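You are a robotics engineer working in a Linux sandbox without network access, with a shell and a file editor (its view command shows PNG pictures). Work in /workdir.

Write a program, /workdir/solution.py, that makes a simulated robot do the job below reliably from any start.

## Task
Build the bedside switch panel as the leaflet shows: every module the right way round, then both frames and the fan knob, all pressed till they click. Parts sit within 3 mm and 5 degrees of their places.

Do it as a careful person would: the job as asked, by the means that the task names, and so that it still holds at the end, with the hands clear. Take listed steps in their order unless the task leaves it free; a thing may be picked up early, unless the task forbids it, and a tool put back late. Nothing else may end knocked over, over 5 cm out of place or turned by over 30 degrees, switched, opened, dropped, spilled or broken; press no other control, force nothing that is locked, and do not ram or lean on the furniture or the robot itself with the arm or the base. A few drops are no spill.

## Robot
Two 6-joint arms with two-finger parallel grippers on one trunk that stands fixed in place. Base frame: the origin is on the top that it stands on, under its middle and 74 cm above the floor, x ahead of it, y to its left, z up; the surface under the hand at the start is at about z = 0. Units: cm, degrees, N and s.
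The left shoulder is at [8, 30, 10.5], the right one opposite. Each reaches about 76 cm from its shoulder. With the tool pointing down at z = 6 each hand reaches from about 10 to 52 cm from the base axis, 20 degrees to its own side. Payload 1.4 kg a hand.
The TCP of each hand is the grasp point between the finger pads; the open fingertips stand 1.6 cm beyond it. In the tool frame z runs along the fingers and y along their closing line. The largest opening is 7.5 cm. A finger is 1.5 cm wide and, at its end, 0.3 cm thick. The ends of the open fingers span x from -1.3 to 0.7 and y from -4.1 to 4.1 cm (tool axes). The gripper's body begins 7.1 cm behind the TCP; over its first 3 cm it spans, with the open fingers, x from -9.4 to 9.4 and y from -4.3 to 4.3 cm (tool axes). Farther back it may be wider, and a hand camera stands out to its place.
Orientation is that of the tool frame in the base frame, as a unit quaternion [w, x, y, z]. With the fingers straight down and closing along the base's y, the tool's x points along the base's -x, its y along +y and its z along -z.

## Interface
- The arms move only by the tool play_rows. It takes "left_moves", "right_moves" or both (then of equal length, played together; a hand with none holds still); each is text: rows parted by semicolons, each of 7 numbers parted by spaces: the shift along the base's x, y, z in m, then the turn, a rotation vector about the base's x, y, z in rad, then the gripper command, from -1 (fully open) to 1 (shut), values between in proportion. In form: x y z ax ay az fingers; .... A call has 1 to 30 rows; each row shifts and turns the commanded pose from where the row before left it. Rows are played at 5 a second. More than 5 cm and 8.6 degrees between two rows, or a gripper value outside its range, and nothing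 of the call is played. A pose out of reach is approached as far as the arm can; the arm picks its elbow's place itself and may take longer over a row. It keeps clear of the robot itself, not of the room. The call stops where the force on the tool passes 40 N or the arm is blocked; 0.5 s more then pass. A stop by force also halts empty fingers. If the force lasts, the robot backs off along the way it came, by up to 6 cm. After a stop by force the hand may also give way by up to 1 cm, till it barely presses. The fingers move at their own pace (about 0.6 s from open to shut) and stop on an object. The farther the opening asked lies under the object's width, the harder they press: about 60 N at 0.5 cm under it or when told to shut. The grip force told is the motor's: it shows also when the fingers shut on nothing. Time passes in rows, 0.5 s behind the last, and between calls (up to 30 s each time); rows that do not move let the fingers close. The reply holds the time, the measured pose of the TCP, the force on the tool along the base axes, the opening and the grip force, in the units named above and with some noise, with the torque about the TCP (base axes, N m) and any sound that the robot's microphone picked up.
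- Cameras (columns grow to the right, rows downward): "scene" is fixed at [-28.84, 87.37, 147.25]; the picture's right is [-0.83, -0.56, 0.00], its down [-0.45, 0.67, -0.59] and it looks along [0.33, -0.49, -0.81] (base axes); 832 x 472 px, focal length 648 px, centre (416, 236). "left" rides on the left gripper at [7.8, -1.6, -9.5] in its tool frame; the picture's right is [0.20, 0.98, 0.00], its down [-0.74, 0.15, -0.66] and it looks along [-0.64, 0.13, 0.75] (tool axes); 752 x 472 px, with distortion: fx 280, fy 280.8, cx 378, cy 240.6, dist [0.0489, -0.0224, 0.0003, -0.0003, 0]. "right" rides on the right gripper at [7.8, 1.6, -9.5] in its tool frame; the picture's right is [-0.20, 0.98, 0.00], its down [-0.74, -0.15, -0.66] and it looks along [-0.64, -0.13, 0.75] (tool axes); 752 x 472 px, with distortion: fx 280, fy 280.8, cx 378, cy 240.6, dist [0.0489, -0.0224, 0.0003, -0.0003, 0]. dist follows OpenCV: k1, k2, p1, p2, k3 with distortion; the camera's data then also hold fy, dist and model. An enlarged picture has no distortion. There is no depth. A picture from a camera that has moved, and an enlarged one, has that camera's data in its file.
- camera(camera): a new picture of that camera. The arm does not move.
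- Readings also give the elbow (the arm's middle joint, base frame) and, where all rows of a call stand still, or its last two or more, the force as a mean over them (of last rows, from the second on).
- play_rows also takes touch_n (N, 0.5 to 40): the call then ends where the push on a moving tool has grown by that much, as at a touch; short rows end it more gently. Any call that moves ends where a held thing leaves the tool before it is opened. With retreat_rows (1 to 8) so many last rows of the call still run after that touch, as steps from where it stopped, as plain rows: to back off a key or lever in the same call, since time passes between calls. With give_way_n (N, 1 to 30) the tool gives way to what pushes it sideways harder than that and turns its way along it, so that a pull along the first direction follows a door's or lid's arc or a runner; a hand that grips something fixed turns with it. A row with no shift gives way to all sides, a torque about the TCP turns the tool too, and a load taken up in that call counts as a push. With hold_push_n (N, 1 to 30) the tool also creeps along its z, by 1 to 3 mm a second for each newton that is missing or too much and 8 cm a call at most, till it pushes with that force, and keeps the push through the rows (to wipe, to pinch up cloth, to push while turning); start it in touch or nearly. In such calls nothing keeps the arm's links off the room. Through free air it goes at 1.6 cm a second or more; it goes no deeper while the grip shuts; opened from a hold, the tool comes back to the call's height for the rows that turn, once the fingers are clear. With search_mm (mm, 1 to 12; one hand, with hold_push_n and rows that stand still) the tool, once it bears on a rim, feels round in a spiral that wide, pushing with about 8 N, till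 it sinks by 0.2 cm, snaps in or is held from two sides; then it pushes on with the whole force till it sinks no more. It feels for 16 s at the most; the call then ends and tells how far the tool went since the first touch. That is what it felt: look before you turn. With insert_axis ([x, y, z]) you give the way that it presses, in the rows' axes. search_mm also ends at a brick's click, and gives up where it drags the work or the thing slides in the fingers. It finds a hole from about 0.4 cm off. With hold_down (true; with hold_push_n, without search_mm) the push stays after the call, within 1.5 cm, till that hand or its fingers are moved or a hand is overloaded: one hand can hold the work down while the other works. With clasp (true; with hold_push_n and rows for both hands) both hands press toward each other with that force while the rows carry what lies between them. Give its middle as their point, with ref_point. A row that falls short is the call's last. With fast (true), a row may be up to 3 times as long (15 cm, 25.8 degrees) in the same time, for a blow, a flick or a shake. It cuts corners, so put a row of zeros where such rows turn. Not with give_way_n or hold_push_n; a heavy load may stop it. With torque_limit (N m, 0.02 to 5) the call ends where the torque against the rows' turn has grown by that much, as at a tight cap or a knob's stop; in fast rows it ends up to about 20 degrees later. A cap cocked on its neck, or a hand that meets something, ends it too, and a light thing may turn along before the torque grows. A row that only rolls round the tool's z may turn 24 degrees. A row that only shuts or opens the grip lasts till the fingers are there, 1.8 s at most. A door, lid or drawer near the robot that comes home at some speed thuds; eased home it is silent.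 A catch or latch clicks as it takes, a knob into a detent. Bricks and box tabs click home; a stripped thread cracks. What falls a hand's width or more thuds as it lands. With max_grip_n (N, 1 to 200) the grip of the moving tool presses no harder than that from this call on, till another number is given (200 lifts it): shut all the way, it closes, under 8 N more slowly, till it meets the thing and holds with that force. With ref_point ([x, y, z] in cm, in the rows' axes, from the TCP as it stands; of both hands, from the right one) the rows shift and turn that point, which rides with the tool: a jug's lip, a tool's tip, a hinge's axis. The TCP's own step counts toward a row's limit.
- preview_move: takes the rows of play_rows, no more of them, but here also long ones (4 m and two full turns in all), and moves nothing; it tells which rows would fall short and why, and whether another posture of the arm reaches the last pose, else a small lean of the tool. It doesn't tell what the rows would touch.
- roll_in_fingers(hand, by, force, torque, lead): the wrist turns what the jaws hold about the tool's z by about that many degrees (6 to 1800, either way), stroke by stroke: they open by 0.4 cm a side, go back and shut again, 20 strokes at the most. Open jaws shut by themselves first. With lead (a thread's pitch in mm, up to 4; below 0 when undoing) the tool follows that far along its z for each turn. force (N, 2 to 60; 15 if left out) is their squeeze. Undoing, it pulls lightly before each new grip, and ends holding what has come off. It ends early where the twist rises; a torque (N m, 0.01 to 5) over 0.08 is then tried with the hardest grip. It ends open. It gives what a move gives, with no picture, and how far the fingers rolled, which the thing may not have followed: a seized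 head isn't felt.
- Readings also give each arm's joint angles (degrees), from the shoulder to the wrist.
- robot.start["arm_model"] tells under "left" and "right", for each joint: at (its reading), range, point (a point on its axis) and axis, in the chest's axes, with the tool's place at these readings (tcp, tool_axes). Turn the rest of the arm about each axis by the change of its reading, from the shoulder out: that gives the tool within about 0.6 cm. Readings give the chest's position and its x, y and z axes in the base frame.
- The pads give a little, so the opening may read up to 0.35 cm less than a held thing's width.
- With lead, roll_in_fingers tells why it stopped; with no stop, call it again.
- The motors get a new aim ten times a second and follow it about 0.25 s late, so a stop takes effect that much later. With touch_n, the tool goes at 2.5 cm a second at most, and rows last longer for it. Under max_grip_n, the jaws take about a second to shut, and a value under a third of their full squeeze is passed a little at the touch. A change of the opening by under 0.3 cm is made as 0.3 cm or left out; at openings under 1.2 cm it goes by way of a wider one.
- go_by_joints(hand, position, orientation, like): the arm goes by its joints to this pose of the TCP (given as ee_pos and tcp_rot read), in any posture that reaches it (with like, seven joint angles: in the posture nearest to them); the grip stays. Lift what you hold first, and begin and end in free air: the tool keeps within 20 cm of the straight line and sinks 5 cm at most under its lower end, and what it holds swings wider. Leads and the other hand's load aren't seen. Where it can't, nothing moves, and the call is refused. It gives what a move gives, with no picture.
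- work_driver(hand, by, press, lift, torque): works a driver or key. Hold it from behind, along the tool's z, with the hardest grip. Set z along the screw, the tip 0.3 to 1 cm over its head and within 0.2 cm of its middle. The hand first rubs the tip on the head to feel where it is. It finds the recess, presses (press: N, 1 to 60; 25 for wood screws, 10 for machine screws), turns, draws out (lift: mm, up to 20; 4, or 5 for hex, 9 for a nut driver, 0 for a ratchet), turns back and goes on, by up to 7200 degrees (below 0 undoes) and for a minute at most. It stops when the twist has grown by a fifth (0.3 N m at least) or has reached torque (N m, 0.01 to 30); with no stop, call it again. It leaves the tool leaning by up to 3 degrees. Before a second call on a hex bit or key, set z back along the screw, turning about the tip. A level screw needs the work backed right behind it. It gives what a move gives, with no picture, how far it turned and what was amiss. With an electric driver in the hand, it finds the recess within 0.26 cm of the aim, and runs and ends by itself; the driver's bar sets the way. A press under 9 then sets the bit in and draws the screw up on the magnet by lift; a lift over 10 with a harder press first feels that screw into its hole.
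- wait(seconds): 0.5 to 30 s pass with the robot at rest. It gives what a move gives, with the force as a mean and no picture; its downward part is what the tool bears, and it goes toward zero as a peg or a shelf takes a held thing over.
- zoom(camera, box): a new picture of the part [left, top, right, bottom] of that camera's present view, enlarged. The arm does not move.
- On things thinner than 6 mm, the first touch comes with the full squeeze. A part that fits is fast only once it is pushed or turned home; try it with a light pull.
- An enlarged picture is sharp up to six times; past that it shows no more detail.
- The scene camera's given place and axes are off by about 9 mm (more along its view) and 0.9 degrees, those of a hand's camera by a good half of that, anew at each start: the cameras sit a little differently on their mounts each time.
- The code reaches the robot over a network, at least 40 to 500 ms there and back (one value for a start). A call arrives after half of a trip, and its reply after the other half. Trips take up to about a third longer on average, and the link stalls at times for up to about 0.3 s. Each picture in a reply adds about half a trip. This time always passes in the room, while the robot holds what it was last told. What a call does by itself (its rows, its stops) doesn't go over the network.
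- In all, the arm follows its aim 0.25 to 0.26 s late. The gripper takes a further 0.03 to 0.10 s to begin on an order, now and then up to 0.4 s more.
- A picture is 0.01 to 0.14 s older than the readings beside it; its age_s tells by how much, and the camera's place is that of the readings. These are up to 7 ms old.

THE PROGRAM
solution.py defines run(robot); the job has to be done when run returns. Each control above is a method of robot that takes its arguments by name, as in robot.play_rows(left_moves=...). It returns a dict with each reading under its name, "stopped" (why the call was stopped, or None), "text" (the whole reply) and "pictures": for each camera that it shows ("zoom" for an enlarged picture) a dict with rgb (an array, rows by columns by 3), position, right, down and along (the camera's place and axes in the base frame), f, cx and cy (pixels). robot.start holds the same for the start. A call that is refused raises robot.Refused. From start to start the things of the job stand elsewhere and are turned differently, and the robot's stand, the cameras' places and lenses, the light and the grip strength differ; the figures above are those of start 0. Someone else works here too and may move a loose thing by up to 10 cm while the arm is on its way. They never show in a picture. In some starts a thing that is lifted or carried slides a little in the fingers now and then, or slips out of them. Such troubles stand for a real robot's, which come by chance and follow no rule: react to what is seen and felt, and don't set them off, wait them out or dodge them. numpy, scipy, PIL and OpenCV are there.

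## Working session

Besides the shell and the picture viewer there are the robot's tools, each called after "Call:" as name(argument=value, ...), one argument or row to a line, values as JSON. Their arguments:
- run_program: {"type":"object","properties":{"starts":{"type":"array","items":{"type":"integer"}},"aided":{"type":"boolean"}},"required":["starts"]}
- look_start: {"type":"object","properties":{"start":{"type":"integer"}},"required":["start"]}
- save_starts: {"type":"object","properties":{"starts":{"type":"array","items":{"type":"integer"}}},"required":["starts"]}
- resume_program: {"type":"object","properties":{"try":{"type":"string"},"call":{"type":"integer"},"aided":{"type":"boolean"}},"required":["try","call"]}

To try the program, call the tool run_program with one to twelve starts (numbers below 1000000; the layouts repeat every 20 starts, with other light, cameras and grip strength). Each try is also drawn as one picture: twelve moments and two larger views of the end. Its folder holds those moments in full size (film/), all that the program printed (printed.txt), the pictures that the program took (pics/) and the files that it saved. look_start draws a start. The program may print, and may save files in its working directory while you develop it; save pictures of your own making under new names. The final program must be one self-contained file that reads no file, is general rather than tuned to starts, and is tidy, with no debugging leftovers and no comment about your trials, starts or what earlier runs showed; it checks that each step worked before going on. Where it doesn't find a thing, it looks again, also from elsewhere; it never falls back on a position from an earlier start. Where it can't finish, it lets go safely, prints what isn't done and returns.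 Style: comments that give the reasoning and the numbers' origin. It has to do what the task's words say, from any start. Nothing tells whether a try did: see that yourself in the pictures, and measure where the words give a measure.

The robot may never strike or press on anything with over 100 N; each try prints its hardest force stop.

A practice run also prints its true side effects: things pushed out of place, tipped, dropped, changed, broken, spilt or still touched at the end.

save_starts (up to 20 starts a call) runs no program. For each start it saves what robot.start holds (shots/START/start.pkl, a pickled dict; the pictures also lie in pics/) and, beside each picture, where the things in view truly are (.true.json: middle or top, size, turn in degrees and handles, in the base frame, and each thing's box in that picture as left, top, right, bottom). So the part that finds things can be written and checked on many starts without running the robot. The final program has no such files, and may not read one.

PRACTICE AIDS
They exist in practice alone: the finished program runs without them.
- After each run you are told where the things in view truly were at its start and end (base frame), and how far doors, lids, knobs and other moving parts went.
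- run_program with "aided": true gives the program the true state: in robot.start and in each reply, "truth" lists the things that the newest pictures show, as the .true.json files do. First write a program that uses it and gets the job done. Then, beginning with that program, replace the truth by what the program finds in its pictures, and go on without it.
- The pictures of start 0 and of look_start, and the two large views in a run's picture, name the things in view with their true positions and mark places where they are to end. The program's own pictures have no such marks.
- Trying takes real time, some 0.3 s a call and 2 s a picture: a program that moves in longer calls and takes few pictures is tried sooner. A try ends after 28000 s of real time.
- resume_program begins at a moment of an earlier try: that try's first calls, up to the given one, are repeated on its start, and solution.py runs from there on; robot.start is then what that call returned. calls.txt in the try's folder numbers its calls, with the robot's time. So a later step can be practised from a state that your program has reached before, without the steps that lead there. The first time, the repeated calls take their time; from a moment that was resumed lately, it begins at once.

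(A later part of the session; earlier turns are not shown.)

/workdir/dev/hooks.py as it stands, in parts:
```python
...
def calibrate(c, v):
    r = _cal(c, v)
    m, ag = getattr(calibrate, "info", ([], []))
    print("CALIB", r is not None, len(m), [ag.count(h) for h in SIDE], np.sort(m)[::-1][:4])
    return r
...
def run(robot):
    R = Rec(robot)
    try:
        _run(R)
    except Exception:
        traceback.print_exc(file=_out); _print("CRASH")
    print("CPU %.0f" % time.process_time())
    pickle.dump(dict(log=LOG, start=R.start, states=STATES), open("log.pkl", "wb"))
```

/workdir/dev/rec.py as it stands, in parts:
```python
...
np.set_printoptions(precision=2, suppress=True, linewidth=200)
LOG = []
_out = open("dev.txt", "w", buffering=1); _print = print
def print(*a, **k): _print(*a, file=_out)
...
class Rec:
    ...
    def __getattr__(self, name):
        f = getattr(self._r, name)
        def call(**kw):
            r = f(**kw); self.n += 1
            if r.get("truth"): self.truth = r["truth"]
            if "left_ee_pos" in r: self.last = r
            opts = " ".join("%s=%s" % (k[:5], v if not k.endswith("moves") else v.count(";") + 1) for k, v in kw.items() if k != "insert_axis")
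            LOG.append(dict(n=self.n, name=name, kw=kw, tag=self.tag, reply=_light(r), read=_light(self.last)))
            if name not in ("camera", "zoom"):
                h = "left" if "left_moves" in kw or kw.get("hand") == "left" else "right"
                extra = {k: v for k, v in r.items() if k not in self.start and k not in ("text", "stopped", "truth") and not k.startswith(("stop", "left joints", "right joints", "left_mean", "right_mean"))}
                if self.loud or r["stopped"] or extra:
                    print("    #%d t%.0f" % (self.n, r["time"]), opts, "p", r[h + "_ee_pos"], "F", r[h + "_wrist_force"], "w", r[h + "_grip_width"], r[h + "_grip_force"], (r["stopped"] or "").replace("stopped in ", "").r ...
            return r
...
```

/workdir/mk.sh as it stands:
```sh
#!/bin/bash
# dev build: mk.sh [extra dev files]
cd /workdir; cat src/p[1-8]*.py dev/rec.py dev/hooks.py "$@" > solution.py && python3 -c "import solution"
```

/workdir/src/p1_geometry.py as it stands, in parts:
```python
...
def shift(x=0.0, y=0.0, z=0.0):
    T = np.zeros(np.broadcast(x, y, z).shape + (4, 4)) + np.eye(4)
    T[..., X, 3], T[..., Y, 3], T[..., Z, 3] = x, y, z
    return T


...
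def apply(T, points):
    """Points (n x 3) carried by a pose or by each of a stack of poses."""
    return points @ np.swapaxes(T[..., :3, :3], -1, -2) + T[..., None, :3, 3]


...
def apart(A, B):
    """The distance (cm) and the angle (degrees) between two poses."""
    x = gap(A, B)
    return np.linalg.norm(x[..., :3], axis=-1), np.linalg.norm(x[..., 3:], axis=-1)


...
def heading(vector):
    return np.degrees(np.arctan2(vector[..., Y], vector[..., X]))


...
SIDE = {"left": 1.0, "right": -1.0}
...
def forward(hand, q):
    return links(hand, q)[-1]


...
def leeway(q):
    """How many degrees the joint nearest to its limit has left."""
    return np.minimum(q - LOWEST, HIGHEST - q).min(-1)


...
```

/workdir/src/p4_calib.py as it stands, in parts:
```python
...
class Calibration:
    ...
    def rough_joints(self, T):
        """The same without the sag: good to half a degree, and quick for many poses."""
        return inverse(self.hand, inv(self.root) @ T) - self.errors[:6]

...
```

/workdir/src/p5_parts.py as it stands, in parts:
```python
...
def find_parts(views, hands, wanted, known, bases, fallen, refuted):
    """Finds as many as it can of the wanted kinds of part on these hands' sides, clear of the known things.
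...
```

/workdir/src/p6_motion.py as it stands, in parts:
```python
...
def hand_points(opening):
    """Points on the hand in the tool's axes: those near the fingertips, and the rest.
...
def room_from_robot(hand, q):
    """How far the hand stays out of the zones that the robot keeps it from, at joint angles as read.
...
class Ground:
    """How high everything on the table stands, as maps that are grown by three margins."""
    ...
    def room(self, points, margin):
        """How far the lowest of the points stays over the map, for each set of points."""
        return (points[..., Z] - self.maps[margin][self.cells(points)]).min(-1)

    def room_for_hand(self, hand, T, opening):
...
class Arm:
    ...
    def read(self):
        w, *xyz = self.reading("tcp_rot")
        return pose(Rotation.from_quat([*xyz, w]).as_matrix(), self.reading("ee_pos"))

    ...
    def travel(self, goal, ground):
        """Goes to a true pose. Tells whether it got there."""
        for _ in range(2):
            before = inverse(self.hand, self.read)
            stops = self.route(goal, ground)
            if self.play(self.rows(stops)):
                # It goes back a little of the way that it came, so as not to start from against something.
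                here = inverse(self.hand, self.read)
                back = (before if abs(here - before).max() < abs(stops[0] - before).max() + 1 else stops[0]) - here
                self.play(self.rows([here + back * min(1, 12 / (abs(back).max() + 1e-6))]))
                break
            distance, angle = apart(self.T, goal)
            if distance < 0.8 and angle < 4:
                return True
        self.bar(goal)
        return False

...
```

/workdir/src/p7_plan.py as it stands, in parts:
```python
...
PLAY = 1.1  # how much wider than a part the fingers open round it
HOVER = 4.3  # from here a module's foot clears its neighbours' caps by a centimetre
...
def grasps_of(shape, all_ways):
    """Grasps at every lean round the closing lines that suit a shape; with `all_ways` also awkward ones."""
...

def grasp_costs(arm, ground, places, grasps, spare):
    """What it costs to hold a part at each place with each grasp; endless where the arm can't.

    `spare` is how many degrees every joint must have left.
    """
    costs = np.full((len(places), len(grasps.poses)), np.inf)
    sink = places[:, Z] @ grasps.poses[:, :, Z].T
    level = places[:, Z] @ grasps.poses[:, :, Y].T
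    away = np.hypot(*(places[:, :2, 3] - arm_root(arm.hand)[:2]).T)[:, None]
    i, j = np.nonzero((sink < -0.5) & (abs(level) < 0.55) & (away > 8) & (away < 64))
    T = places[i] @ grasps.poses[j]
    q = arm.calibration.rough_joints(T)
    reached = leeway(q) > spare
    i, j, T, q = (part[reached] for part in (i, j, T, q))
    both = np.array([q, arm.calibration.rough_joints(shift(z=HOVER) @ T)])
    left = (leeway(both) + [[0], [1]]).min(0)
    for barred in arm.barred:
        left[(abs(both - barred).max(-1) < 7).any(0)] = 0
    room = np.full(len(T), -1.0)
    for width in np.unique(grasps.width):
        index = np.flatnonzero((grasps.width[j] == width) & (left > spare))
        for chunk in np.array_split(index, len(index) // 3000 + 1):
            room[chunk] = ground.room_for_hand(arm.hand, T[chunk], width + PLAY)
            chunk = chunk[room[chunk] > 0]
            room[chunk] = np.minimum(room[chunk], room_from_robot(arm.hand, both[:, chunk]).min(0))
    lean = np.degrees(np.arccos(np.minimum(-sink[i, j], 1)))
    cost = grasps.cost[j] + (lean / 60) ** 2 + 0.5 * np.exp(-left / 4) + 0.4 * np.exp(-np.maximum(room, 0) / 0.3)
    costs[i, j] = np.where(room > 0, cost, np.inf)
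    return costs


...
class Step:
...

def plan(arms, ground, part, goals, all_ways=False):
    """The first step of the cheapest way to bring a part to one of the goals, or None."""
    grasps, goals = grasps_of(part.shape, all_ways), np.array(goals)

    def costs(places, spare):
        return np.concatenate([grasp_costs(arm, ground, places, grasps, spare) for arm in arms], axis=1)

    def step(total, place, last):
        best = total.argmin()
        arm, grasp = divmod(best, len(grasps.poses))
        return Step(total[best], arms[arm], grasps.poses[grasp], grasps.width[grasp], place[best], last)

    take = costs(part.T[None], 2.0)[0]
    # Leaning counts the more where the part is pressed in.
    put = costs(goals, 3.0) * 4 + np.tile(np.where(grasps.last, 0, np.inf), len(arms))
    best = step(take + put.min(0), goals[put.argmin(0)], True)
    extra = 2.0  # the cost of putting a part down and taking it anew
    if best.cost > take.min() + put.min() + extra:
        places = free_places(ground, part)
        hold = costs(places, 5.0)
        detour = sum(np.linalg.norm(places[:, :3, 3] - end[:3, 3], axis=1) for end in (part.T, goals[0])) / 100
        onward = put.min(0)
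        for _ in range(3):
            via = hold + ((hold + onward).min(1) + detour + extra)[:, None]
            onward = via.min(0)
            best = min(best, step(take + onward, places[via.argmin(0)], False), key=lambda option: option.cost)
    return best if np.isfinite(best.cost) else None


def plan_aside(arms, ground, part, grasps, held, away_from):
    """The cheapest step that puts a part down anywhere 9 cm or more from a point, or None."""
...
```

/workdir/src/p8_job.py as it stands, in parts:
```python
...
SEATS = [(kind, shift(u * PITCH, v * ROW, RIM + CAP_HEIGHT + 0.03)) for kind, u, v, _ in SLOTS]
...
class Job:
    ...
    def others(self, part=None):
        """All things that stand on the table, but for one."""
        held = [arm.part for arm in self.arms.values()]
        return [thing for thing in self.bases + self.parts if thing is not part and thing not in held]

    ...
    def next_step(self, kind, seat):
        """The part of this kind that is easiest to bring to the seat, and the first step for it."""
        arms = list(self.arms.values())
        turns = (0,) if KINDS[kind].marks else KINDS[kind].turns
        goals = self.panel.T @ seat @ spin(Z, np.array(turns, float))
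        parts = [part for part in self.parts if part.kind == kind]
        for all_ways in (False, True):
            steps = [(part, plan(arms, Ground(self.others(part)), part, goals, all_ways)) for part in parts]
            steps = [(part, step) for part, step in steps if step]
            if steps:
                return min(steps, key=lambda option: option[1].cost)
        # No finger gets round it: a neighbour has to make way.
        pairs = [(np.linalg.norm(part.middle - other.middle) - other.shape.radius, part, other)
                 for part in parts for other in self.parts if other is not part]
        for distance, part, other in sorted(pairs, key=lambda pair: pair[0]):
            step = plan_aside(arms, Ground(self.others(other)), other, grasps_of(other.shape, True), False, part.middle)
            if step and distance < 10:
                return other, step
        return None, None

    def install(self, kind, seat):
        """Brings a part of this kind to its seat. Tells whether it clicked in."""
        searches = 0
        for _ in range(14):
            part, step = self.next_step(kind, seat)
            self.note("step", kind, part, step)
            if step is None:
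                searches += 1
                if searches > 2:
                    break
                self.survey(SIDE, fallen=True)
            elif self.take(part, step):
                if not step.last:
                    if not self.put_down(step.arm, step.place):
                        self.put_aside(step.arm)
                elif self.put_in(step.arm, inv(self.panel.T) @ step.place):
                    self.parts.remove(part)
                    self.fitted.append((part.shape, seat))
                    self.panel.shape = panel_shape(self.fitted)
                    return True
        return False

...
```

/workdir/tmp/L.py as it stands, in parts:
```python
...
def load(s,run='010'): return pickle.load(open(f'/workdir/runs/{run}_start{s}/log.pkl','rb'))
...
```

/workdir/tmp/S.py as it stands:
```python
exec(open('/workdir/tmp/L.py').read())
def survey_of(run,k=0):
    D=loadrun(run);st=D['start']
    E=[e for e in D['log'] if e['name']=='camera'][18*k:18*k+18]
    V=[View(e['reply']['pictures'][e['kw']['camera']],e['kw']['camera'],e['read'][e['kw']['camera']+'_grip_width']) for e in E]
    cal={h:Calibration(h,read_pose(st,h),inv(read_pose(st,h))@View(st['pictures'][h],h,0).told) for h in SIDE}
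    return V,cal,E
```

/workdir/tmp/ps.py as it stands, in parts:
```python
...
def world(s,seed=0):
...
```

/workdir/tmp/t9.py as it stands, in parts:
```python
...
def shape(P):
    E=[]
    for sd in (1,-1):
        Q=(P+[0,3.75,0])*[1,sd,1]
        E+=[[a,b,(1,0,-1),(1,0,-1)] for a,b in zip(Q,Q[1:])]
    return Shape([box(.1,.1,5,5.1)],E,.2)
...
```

View /workdir/tmp/a.png

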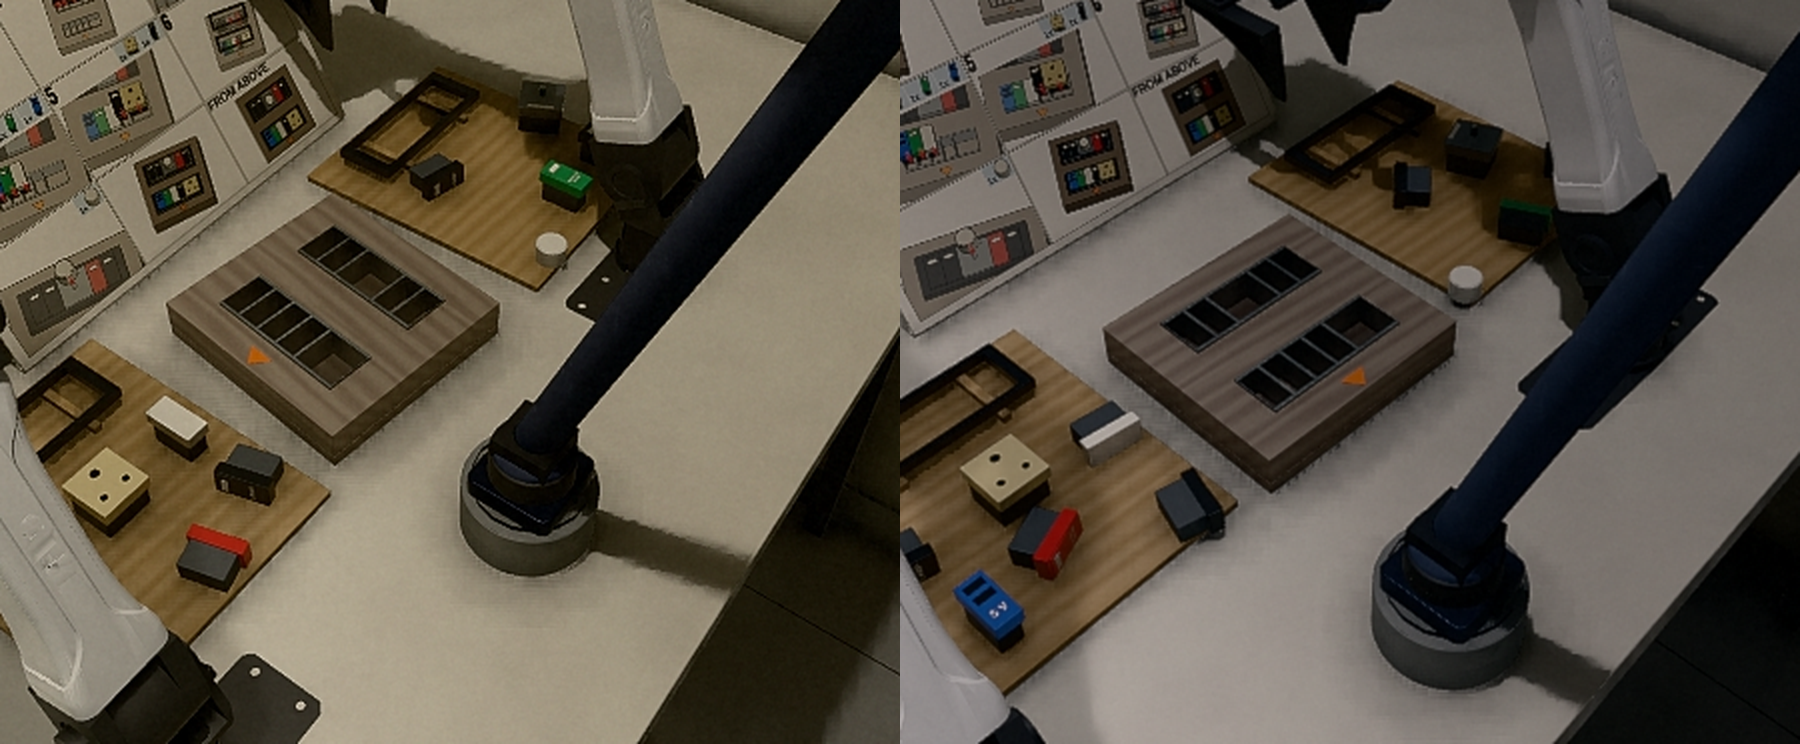

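```bash
cd /workdir; cat > tmp/d1.py <<'EOF'
exec(open('/workdir/tmp/ps.py').read().split("\nif __name__")[0])
def diag(job,part,T=None,alone=False):
    g=grasps_of(part.shape,True);gr=Ground(job.bases if alone else job.others(part));T0=part.T if T is None else T
    for h,arm in job.arms.items():
        T=T0@g.poses;ok=(T[:,2,2]<-.5)&(abs(T[:,2,1])<.55)
        q=arm.calibration.rough_joints(T);q2=arm.calibration.rough_joints(shift(z=HOVER)@T)
        rows=[]
        for i in np.flatnonzero(ok&(leeway(q)>-3)):
            tips,body,cam=hand_points(g.width[i]+PLAY)
            rows.append((g.width[i],np.degrees(np.arctan2(-T[i,2,0],-T[i,2,2])),heading(T[i,:3,1]),leeway(q[i]),leeway(q2[i]),gr.room(apply(T[i],tips),0),gr.room(apply(T[i],np.r_[body,cam*[1,SIDE[h],1]]),1),gr.room_for_hand(h,T[i][None],g.width[i]+PLAY)[0],room_from_robot(h,q[i]),room_from_robot(h,q2[i])))
        rows=np.array(rows).reshape(-1,10);sc=np.min([rows[:,3]/3,rows[:,4]/3,rows[:,7],rows[:,8],rows[:,9]],0)
        print(h,part.kind,part.middle,len(rows));print(rows[np.argsort(-sc)[:8]].round(1))
if __name__=='__main__':
  print('w lean yaw lee lee2 tips body all robot robot2')
  job=world(13)
  for k in ('service','knob'): diag(job,[p for p in job.parts if p.kind==k][0],alone=True)
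  job=world(15)
  diag(job,[p for p in job.parts if p.kind=='privacy'][0])
  diag(job,[p for p in job.parts if p.kind=='privacy'][0],alone=True)
EOF
export OMP_NUM_THREADS=1; python3 tmp/d1.py; cat dev/x3.py
```

```text
w lean yaw lee lee2 tips body all robot robot2
left service [ 16.08 -30.85   2.53] 4
[[ 4.5 50.5  0.6 43.3 36.4  2.  -7.7 -7.7 -0.9 -0.4]
 [ 4.5 45.5  0.6 33.  23.9  2.  -7.4 -8.  -1.1 -0.4]
 [ 4.5 55.5  0.6 51.7 46.2  2.  -8.  -8.  -0.7 -0.5]
 [ 4.5 40.5  0.6 19.2  3.9  2.1 -7.1 -8.9 -1.3 -0.3]]
right service [ 16.08 -30.85   2.53] 59
[[  2.1 -29.9  90.6   9.1  -1.    2.1   3.2   2.1  -0.3   0.1]
 [  2.1 -24.9  90.6  11.4   1.    2.2   3.4   2.2  -0.7  -0.1]
 [  4.5 -49.5   0.6  11.6   0.6   1.7  -0.7  -0.7  -0.4  -0.9]
 [  4.5 -44.5   0.6  12.8   1.5   2.    0.3   0.3  -0.7  -0.9]
 [  2.1 -34.9  90.6   6.8  -3.    2.1   2.2   2.1   0.    0.2]
 [  2.1 -19.9  90.6  13.5   3.    2.3   3.1   2.3  -1.2  -0.4]
 [  2.1 -39.9  90.6   4.5  -5.1   2.    1.2   1.2   0.3   0.4]
 [  4.5 -54.5   0.6  10.3  -0.3   1.3  -1.7  -1.7  -0.1  -0.8]]
left knob [ 13.1 -23.8   1.7] 100
[[  2.8 -30.  121.   17.    4.3   0.3  -1.8  -2.7  -1.4   0.5]
 [  2.8  45.  -29.   53.2  46.9   0.2  -1.6  -2.8  -2.7  -0.8]
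 [  2.8 -30.  136.    1.4   1.4   0.3  -1.8  -2.8  -2.1  -0.2]
 [  2.8  50.  -44.   44.5  38.6   0.1  -2.8  -2.8  -2.2  -0.3]
 [  2.8  50.  -29.   54.2  54.1   0.1  -2.8  -2.8  -2.7  -0.8]
 [  2.8 -35.  121.   20.3  10.6   0.3  -2.8  -2.8  -1.4   0.4]
 [  2.8 -35.  136.    1.4   1.4   0.3  -2.8  -2.8  -2.2  -0.3]
 [  2.8  45.  -14.   61.3  55.6   0.2  -1.6  -2.   -3.   -1.1]]
right knob [ 13.1 -23.8   1.7] 393
[[  2.8 -15.   91.   20.5   9.3   0.5   0.8   0.5  -0.4  -0.6]
 [  2.8 -20.   91.   18.9   7.7   0.4   2.8   0.4  -0.3  -0.6]
 [  2.8 -35.   91.   13.3   2.8   0.3   0.4   0.3  -0.1  -0.6]
 [  2.8 -25.   91.   17.1   6.2   0.4   2.2   0.4  -0.2  -0.6]
 [  2.8 -30.   91.   15.3   4.5   0.3   1.4   0.3  -0.1  -0.6]
 [  2.8 -35.  106.   12.3   2.    0.3  -0.   -0.   -0.6   0. ]
 [  2.8 -40.   91.   11.2   1.1   0.2  -0.7  -0.7   0.   -0.6]
 [  2.8 -30.  106.   14.4   3.9   0.3   1.2   0.3  -0.8   0. ]]
left privacy [23.57 14.43  1.39] 61
[[  3.2  45.2  25.7  14.6  23.5  -0.1   0.9  -0.1   3.9   2.5]
 [  3.2  50.2  25.7  10.6  19.6  -0.1   0.5  -0.1   3.8   2.6]
 [  4.5  -1.  -64.3  18.   18.   -0.2   1.7  -0.2   5.8   7.7]
 [  4.5   4.  -64.3  14.   14.   -0.2   2.5  -0.2   6.2   7.9]
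 [  4.5  -6.  -64.3  22.   22.   -0.2   1.3  -0.2   5.2   7.5]
 [  4.5   9.  -64.3   9.8   9.8  -0.2   2.4  -0.2   6.5   8. ]
 [  4.5  11.  115.7  39.3  28.6  -0.2   1.3  -0.2   8.2   8.2]
 [  4.5 -11.  -64.3  26.   26.   -0.2   0.8  -0.2   4.6   6.9]]
right privacy [23.57 14.43  1.39] 28
[[  4.5  11.  115.7  22.   11.8  -0.2   1.3  -0.2   8.3   8.3]
 [  4.5  51.  115.7  50.   50.   -0.3   0.5  -0.3   4.6   4.6]
 [  4.5  16.  115.7  29.1  19.6  -0.3   1.5  -0.3   7.4   7.5]
 [  4.5  46.  115.7  54.2  54.2  -0.3   1.2  -0.3   4.6   4.7]
 [  4.5  21.  115.7  35.8  26.6  -0.3   2.2  -0.3   6.7   6.8]
 [  4.5  41.  115.7  58.3  52.8  -0.3   2.3  -0.3   4.8   4.9]
 [  4.5  36.  115.7  55.1  46.3  -0.3   2.7  -0.3   5.1   5.2]
 [  4.5  26.  115.7  42.3  33.3  -0.3   2.5  -0.3   6.1   6.1]]
left privacy [23.57 14.43  1.39] 61
[[  3.2  45.2  25.7  14.6  23.5  -0.1   2.1  -0.1   3.9   2.5]
 [  3.2  50.2  25.7  10.6  19.6  -0.1   0.8  -0.1   3.8   2.6]
 [  4.5  -1.  -64.3  18.   18.   -0.2   3.9  -0.2   5.8   7.7]
 [  4.5   1.  115.7  36.9  26.3  -0.2   4.   -0.2   8.3   9. ]
 [  3.2   0.2  25.7  36.7  26.5  -0.2   4.   -0.2   6.    6.1]
 [  4.5   4.  -64.3  14.   14.   -0.2   4.   -0.2   6.2   7.9]
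 [  4.5  -4.  115.7  35.3  24.8  -0.2   3.6  -0.2   8.3   9.1]
 [  4.5  -6.  -64.3  22.   22.   -0.2   3.5  -0.2   5.2   7.5]]
right privacy [23.57 14.43  1.39] 28
[[   4.5    6.   115.7   14.2    2.3   -0.2    3.9   -0.2    8.8    9.3]
 [   4.5   11.   115.7   22.    11.8   -0.2    3.8   -0.2    8.3    8.3]
 [   3.2    9.8 -154.3   19.4    8.5   -0.2    3.8   -0.2    6.5    7.1]
 [   4.5   51.   115.7   50.    50.    -0.3    0.5   -0.3    4.6    4.6]
 [   4.5   16.   115.7   29.1   19.6   -0.3    3.7   -0.3    7.4    7.5]
 [   3.2   14.8 -154.3   26.2   16.4   -0.3    3.7   -0.3    7.4    8. ]
 [   4.5   46.   115.7   54.2   54.2   -0.3    1.7   -0.3    4.6    4.7]
 [   4.5   21.   115.7   35.8   26.6   -0.3    3.6   -0.3    6.7    6.8]]

def run(robot):
    import pickle, time
    link = Link(robot); out = []
    rng = np.random.default_rng(int(abs(robot.start["left_ee_pos"][0] * 1000 + robot.start["right_ee_pos"][2] * 77777)))
    arms = {h: Arm(link, h) for h in SIDE}
    for h, arm in arms.items():
        arm.play(arm.rows([inverse(h, lookout(h, *WAITING))]))
    t0 = time.time()
    for k in range(260):
        h = ("left", "right")[k % 2]; arm = arms[h]
        while True:
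            mode = rng.random()
            if mode < 0.7:
                r, a = rng.uniform(6, 26), rng.uniform(-130, 130)
                p = arm_root(h) + r * np.array([np.cos(np.radians(a)), np.sin(np.radians(a)), 0])
            elif mode < 0.85:
                p = np.array([rng.uniform(0, 18), rng.uniform(-12, 16) * SIDE[h], 0])
            else:
                p = np.array([rng.uniform(10, 40), rng.uniform(-35, -15) * SIDE[h], 0])
            p[2] = rng.uniform(2, 16)
            T = tool_pose(p, rng.uniform(-180, 180), rng.uniform(-55, 55))
            q = inverse(h, T)
            if leeway(q) > 0 and apart(forward(h, q), T)[0] < 0.01: break
        q0 = inverse(h, arm.read)
        qs = q0 + (q - q0) * (1 - np.linspace(1, 0, 31)[:, None] ** 1.6)
        P = forward(h, qs)
        turns = Rotation.from_matrix(P[1:, :3, :3] @ np.swapaxes(P[:-1, :3, :3], 1, 2)).as_rotvec()
        rows = np.c_[np.diff(P[:, :3, 3], axis=0) / 100, turns, np.full(30, -0.5)]
        try:
            r = robot.preview_move(**{h + "_moves": "; ".join(" ".join("%.5f" % v for v in row) for row in rows)})
            out.append((h, qs, r["text"], {k: v for k, v in r.items() if k not in ("text", "pictures")}))
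        except robot.Refused as e:
            out.append((h, qs, "REFUSED " + str(e), {}))
        if time.time() - t0 > 420: break
    pickle.dump((out, link.reading), open("prev.pkl", "wb"))
    print(len(out), time.time() - t0)
```

```bash
cd /workdir; python3 - <<'EOF'
import pickle
s=pickle.load(open('shots/0/start.pkl','rb'))
m=s['arm_model']['left']
for k,v in m.items(): print(k,v)
EOF
python3 - <<'EOF'
import pickle,collections,re
out,_=pickle.load(open('/workdir/runs/'+sorted(d for d in __import__('os').listdir('/workdir/runs') if d.startswith('014'))[0]+'/prev.pkl','rb'))
c=collections.Counter(re.sub(r'[-\d.]+','#',o[2])[:260] for o in out)
for k,v in c.most_common(6): print(v,k)
EOF
```

```text
at [0.42, 25.55, 0.0, 76.11, 79.26, 89.62, 0.42]
range [[-148.0, 173.0], [-88.0, 118.0], [0.0, 0.0], [2.0, 175.0], [-88.0, 88.0], [2.0, 178.0], [-118.0, 118.0]]
point [[6.0, 30.0, -4.09], [8.0, 29.98, 0.0], [8.0, 29.98, 0.0], [19.39, 29.9, 23.82], [44.59, 29.72, 24.75], [48.42, 29.69, 17.29], [44.42, 29.7, 13.82]]
axis [[0.0, 0.0, -1.0], [0.0073, 1.0, 0.0], [0.0, 0.0, 0.0], [0.0073, 1.0, 0.0], [0.0073, 1.0, 0.0], [0.9998, -0.0073, -0.016], [0.016, 0.0065, 0.9999]]
slides [False, False, False, False, False, False, False]
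tcp [39.81, 29.61, 0.79]
tool_axes [[-0.9999, 0.0, 0.016], [-0.0001, 1.0, -0.0065], [-0.016, -0.0065, -0.9999]]
175 every row is in reach
5 left hand would fall short: row #, #, #, #, #, #, #, #, #, # (row #: the arm would meet the robot's body; short by # cm and # degrees; no clear posture reaches the last pose from here)
4 left hand would fall short: row # (row #: the arm would meet the robot's body; short by # cm and # degrees; no clear posture reaches the last pose from here; it does with the tool turned by [#, #, #] degrees about the base axes)
3 right hand would fall short: row #, # (row #: the arm would meet the robot's body; short by # cm and # degrees; no clear posture reaches the last pose from here; it does with the tool turned by [#, #, #] degrees about the base axes)
3 right hand would fall short: row #, #, #, #, #, #, #, #, #, # (row #: the arm would meet the robot's body; short by # cm and # degrees; no clear posture reaches the last pose from here)
3 left hand would fall short: row #, #, #, #, #, #, # (row #: the arm would meet the robot's body; short by # cm and # degrees; no clear posture reaches the last pose from here)
```

```bash
cd /workdir; python3 - <<'EOF'
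import re
p='src/p7_plan.py';s=open(p).read()
s=s.replace('''def grasp_costs(arm, ground, places, grasps, spare):
    """What it costs to hold a part at each place with each grasp; endless where the arm can't.

    `spare` is how many degrees every joint must have left.
    """''','''def grasp_costs(arm, ground, places, grasps, spare, tight=False):
    """What it costs to hold a part at each place with each grasp; endless where the arm can't.

    `spare` is how many degrees every joint must have left. With `tight` the margins may be used up.
    """''')
s=s.replace("left = (leeway(both) + [[0], [1]]).min(0)","left = (leeway(both) + [[0], [1 + 3 * tight]]).min(0)")
s=s.replace("room[chunk] = ground.room_for_hand(arm.hand, T[chunk], width + PLAY)","room[chunk] = ground.room_for_hand(arm.hand, T[chunk], width + PLAY) + 0.3 * tight")
s=s.replace("room[chunk] = np.minimum(room[chunk], room_from_robot(arm.hand, both[:, chunk]).min(0))","room[chunk] = np.minimum(room[chunk], room_from_robot(arm.hand, both[:, chunk]).min(0) + 1.0 * tight)")
s=s.replace("def plan(arms, ground, part, goals, all_ways=False):","def plan(arms, ground, part, goals, all_ways, tight):")
s=s.replace('''    def costs(places, spare):
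        return np.concatenate([grasp_costs(arm, ground, places, grasps, spare) for arm in arms], axis=1)''','''    def costs(places, spare, tight=False):
        return np.concatenate([grasp_costs(arm, ground, places, grasps, spare, tight) for arm in arms], axis=1)''')
s=s.replace("take = costs(part.T[None], 2.0)[0]","take = costs(part.T[None], 2.0, tight)[0]\n    if not np.isfinite(take).any():\n        return None")
open(p,'w').write(s)
p='src/p8_job.py';s=open(p).read()
a=s.index("        for all_ways in (False, True):\n            steps");b=s.index("    def install")
s=s[:a]+'''        for all_ways, tight in ((False, False), (True, False), (True, True)):
            steps = [(part, plan(arms, Ground(self.others(part)), part, goals, all_ways, tight)) for part in parts]
            steps = [(part, step) for part, step in steps if step]
            if steps:
                return min(steps, key=lambda option: option[1].cost)
            # Where no finger gets round a part just because of its neighbours, the nearest makes way.
            pairs = [(np.linalg.norm(part.middle - other.middle) - other.shape.radius, part, other)
                     for part in parts if all_ways and plan(arms, Ground(self.bases), part, goals, all_ways, tight)
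                     for other in self.parts if other is not part]
            for distance, part, other in sorted(pairs, key=lambda pair: pair[0]):
                ground = Ground(self.others(other))
                step = plan_aside(arms, ground, other, grasps_of(other.shape, True), False, part.middle)
                if step and distance < 6:
                    return other, step
        return None, None

'''+s[b:]
open(p,'w').write(s)
p='src/p6_motion.py';s=open(p).read()
s=s.replace('''            distance, angle = apart(self.T, goal)
            if distance < 0.8 and angle < 4:
                return True''','''            distance, angle = apart(self.read, forward(self.hand, stops[-1]))
            if distance < 0.8 and angle < 4:
                return True''')
open(p,'w').write(s)
EOF
grep -n "places, axis=1) > 9\|> 9" src/p7_plan.py
export OMP_NUM_THREADS=1; (V=1 timeout 550 python3 tmp/ps.py 0 13 15 > tmp/o1.txt 2>&1;timeout 550 python3 tmp/ps.py 1 0 1 3 7 9 10 13 2 4 5 >> tmp/o1.txt 2>&1 )&  timeout 550 python3 tmp/ps.py 1 14 15 16 17 18 6 8 11 12 19 > tmp/o2.txt 2>&1; wait; cat tmp/o1.txt tmp/o2.txt
```

```text
142:    places = places[np.linalg.norm(places[:, :3, 3] - away_from, axis=1) > 9]
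13 11 16 9s reg:r(-1,0) lam:r(-24,-25) lam:r(41,-45)r(0,0) pri:l(-1,-1)r(51,-35) lam:l(1,1)l(51,-35)r(0,0) bla:l(9,5) ser:r(-25,-25)*r(5,5) cha:none lam:none soc:l(-2,0) fra:r(0,0) fra:l(4,5) kno:r(-10,-10)
15 13 22 23s reg:r(-20,-20) lam:l(-2,-1)l(-31,55)r(0,0) lam:r(-2,-1)r(46,-40)r(0,0) pri:r(51,-40)r(0,0) lam:r(2,1)r(51,-35) bla:r(48,-40)r(0,0) ser:r(-32,55)r(0,0) cha:l(4,5) lam:l(48,-40)r(0,0) soc:l(17,15) fra:r(0,0) fra:l(11,10) kno:r(1,0)
0 13 24 31s 
1 13 21 28s 
3 13 19 31s 
7 13 19 25s 
9 13 21 29s 
10 13 20 26s 
13 11 18 7s cha:none lam:none
2 13 18 14s 
4 12 16 12s lam:none
5 12 15 9s lam:none
14 12 16 12s lam:none
15 13 22 24s 
16 13 16 6s 
17 12 20 14s lam:none
18 12 21 30s lam:none
6 13 18 20s 
8 12 18 17s lam:none
11 12 17 11s lam:none
12 13 20 32s 
19 12 20 23s pri:none
```

```bash
cd /workdir; export OMP_NUM_THREADS=1; cat > tmp/mem.py <<'EOF'
exec(open('/workdir/tmp/S.py').read())
import resource
m=lambda t:print(t,resource.getrusage(0).ru_maxrss//1000,round(time.process_time(),1))
m('import')
V,cal,E=survey_of('013_start4');m('views')
M=calibrate(cal,V);m('cal')
P=find_parts(V,SIDE,[k for k,_ in SEATS],M,M,False,[]);m('parts')
P2=find_parts(V,SIDE,['lamp','frame','knob','socket'],M,M,True,[]);m('parts fallen')
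del V
class FA:
    def __init__(s,h,c): s.hand,s.calibration,s.barred,s.part=h,c,[],None
p=[p for p in P if p.T[2,2]<.5][0]
plan([FA(h,cal[h]) for h in SIDE],Ground(M+P),p,[M[0].T@SEATS[1][1]],True,True);m('plan')
EOF
python3 tmp/mem.py; ls -la runs/010_start0/log.pkl runs/010_start18/log.pkl runs/010_start9/log.pkl --time-style=full-iso; ls -la --time-style=full-iso runs/010_start*/pics/001*
```

```text
import 97 0.3
views 250 0.4
cal 261 4.3
parts 434 19.8
parts fallen 436 72.2
plan 436 74.5
-rw-r--r-- 1 agent agent 25713150 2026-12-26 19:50:51.005896804 +0000 runs/010_start0/log.pkl
-rw-r--r-- 1 agent agent 25713182 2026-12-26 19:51:48.433898903 +0000 runs/010_start18/log.pkl
-rw-r--r-- 1 agent agent 25713145 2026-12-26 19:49:32.665893941 +0000 runs/010_start9/log.pklls: cannot access 'runs/010_start*/pics/001*': No such file or directory
```

Call:
run_program(
  starts=[0,1,2],
  aided=true,
)

```text
start 0: the program ran to its end; ended at 2 s after 1 calls; force stops 0; side effects: none; picture: runs/015_start0/film.png
truly, at the start (base frame, cm): switch panel middle [32.8, 4.7, 2.1], turned -94.0 degrees; lamp switch middle [30.0, -31.3, 1.8], turned -161.0 degrees; lamp switch middle [33.1, 36.7, 1.8], turned -60.0 degrees; fan regulator middle [33.9, -22.6, 3.0], turned -90.0 degrees; privacy switch middle [25.0, 26.1, 1.8], turned -163.0 degrees; lamp switch middle [27.2, 21.6, 2.5], turned -90.0 degrees; charger module middle [25.8, 40.1, 1.7], turned 98.0 degrees; service switch middle [28.2, -22.4, 1.8], turned -73.0 degrees; blank module middle [34.1, 22.2, 1.8], turned -26.0 degrees; lamp switch middle [37.0, -12.1, 1.8], turned -159.0 degrees; socket module middle [34.5, 29.6, 2.5], turned -148.0 degrees; cover frame middle [44.7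, 28.6, 2.1], turned -90.0 degrees; cover frame middle [43.4, -20.6, 2.1], turned -90.0 degrees; fan knob middle [27.8, -13.9, 1.7], turned 12.0 degrees; parts board middle [36.2, 28.6, 0.8], turned -90.0 degrees; parts board middle [34.9, -20.6, 0.8], turned -90.0 degrees
truly, at the end (base frame, cm): switch panel middle [32.8, 4.7, 2.1], turned -94.0 degrees; lamp switch middle [30.0, -31.3, 1.8], turned -161.0 degrees; lamp switch middle [33.1, 36.7, 1.8], turned -60.0 degrees; fan regulator middle [33.9, -22.6, 3.0], turned -90.0 degrees; privacy switch middle [25.0, 26.1, 1.8], turned -163.0 degrees; lamp switch middle [27.2, 21.6, 2.5], turned -90.0 degrees; charger module middle [25.8, 40.1, 1.7], turned 98.0 degrees; service switch middle [28.2, -22.4, 1.8], turned -73.0 degrees; blank module middle [34.1, 22.2, 1.8], turned -26.0 degrees; lamp switch middle [37.0, -12.1, 1.8], turned -159.0 degrees; socket module middle [34.5, 29.6, 2.5], turned -148.0 degrees; cover frame middle [44.7, 28.6, 2.1], turned -90.0 degrees; cover frame middle [43.4, -20.6, 2.1], turned -90.0 degrees; fan knob middle [27.8, -13.9, 1.7], turned 12.0 degrees; parts board middle [36.2, 28.6, 0.8], turned -90.0 degrees; parts board middle [34.9, -20.6, 0.8], turned -90.0 degrees
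f5310d82 4462 2 3668772 86 340 1

start 1: the program ran to its end; ended at 2 s after 1 calls; force stops 0; side effects: none; picture: runs/015_start1/film.png
truly, at the start (base frame, cm): switch panel middle [28.6, -0.6, 2.1], turned -90.0 degrees; lamp switch middle [26.6, -29.0, 1.8], turned -118.0 degrees; lamp switch middle [33.9, 30.2, 2.5], turned -91.0 degrees; fan regulator middle [34.2, -25.8, 3.0], turned -91.0 degrees; privacy switch middle [25.0, 19.0, 1.8], turned 91.0 degrees; lamp switch middle [20.9, 14.0, 1.7], turned 166.0 degrees; charger module middle [24.1, 33.7, 1.8], turned -126.0 degrees; service switch middle [26.2, -23.7, 2.5], turned -91.0 degrees; blank module middle [31.7, 16.0, 1.8], turned 17.0 degrees; lamp switch middle [36.9, -18.7, 1.8], turned 49.0 degrees; socket module middle [33.8, 22.9, 2.5], turned -91.0 degrees; cover frame middle [43.3, 23.0, 2.1], turned -91.0 degrees; cover frame middle [43.7, -23.9, 2.1], turned -91.0 degrees; fan knob middle [21.2, -17.3, 1.3], turned -74.0 degrees; parts board middle [35.2, -23.8, 0.8], turned -91.0 degrees; parts board middle [34.8, 23.2, 0.8], turned -91.0 degrees
truly, at the end (base frame, cm): switch panel middle [28.6, -0.6, 2.1], turned -90.0 degrees; lamp switch middle [26.6, -29.0, 1.8], turned -118.0 degrees; lamp switch middle [33.9, 30.2, 2.5], turned -91.0 degrees; fan regulator middle [34.2, -25.8, 3.0], turned -91.0 degrees; privacy switch middle [25.0, 19.0, 1.8], turned 91.0 degrees; lamp switch middle [20.9, 14.0, 1.7], turned 166.0 degrees; charger module middle [24.1, 33.7, 1.8], turned -126.0 degrees; service switch middle [26.2, -23.7, 2.5], turned -91.0 degrees; blank module middle [31.7, 16.0, 1.8], turned 17.0 degrees; lamp switch middle [36.9,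 -18.7, 1.8], turned 49.0 degrees; socket module middle [33.8, 22.9, 2.5], turned -91.0 degrees; cover frame middle [43.3, 23.0, 2.1], turned -91.0 degrees; cover frame middle [43.7, -23.9, 2.1], turned -91.0 degrees; fan knob middle [21.2, -17.3, 1.3], turned -74.0 degrees; parts board middle [35.2, -23.8, 0.8], turned -91.0 degrees; parts board middle [34.8, 23.2, 0.8], turned -91.0 degrees
f5310d82 4466 2 3668772 83 341 1

start 2: the program ran to its end; ended at 2 s after 1 calls; force stops 0; side effects: none; picture: runs/015_start2/film.png
truly, at the start (base frame, cm): switch panel middle [36.1, -1.3, 2.1], turned -98.0 degrees; lamp switch middle [26.8, -33.0, 1.8], turned -123.0 degrees; lamp switch middle [33.9, 30.5, 2.5], turned -90.0 degrees; fan regulator middle [33.9, -27.5, 3.0], turned -90.0 degrees; privacy switch middle [24.0, 23.2, 1.8], turned 167.0 degrees; lamp switch middle [25.9, 16.5, 2.5], turned -90.0 degrees; charger module middle [23.5, 32.8, 1.8], turned -169.0 degrees; service switch middle [25.9, -25.5, 2.5], turned -90.0 degrees; blank module middle [30.6, 16.4, 1.8], turned -177.0 degrees; lamp switch middle [33.9, -18.5, 2.5], turned -90.0 degrees; socket module middle [33.9, 23.2, 2.5], turned -90.0 degrees; cover frame middle [43.4, 23.5, 2.1], turned -90.0 degrees; cover frame middle [43.4, -25.5, 2.1], turned -90.0 degrees; fan knob middle [28.5, -17.7, 1.7], turned 9.0 degrees; parts board middle [34.9, -25.5, 0.8], turned -90.0 degrees; parts board middle [34.9, 23.5, 0.8], turned -90.0 degrees
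truly, at the end (base frame, cm): switch panel middle [36.1, -1.3, 2.1], turned -98.0 degrees; lamp switch middle [26.8, -33.0, 1.8], turned -123.0 degrees; lamp switch middle [33.9, 30.5, 2.5], turned -90.0 degrees; fan regulator middle [33.9, -27.5, 3.0], turned -90.0 degrees; privacy switch middle [24.0, 23.2, 1.8], turned 167.0 degrees; lamp switch middle [25.9, 16.5, 2.5], turned -90.0 degrees; charger module middle [23.5, 32.8, 1.8], turned -169.0 degrees; service switch middle [25.9, -25.5, 2.5], turned -90.0 degrees; blank module middle [30.6, 16.4, 1.8], turned -177.0 degrees; lamp switch middle [33.9, -18.5, 2.5], turned -90.0 degrees; socket module middle [33.9, 23.2, 2.5], turned -90.0 degrees; cover frame middle [43.4, 23.5, 2.1], turned -90.0 degrees; cover frame middle [43.4, -25.5, 2.1], turned -90.0 degrees; fan knob middle [28.5, -17.7, 1.7], turned 9.0 degrees; parts board middle [34.9, -25.5, 0.8], turned -90.0 degrees; parts board middle [34.9, 23.5, 0.8], turned -90.0 degrees
f5310d82 4452 2 3668744 89 340 1
```

```bash
cd /workdir; python3 - <<'EOF'
p='dev/rec.py';s=open(p).read()
s=s.replace("        def call(**kw):\n","        def call(**kw):\n            if time.time() - T0 > LIMIT: raise TimeoutError('dev limit')\n")
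s=s.replace("LOG = []\n","LOG = []; T0 = time.time(); LIMIT = 80 * 60\n")
open(p,'w').write(s)
p='dev/hooks.py';s=open(p).read()
s=s.replace('print("CPU %.0f" % time.process_time())','print("CPU %.0f real %.0f" % (time.process_time(), time.time() - T0))')
open(p,'w').write(s)
EOF
./mk.sh; rm -rf src_016; cp -r src src_016
```

```text
(no output)
```

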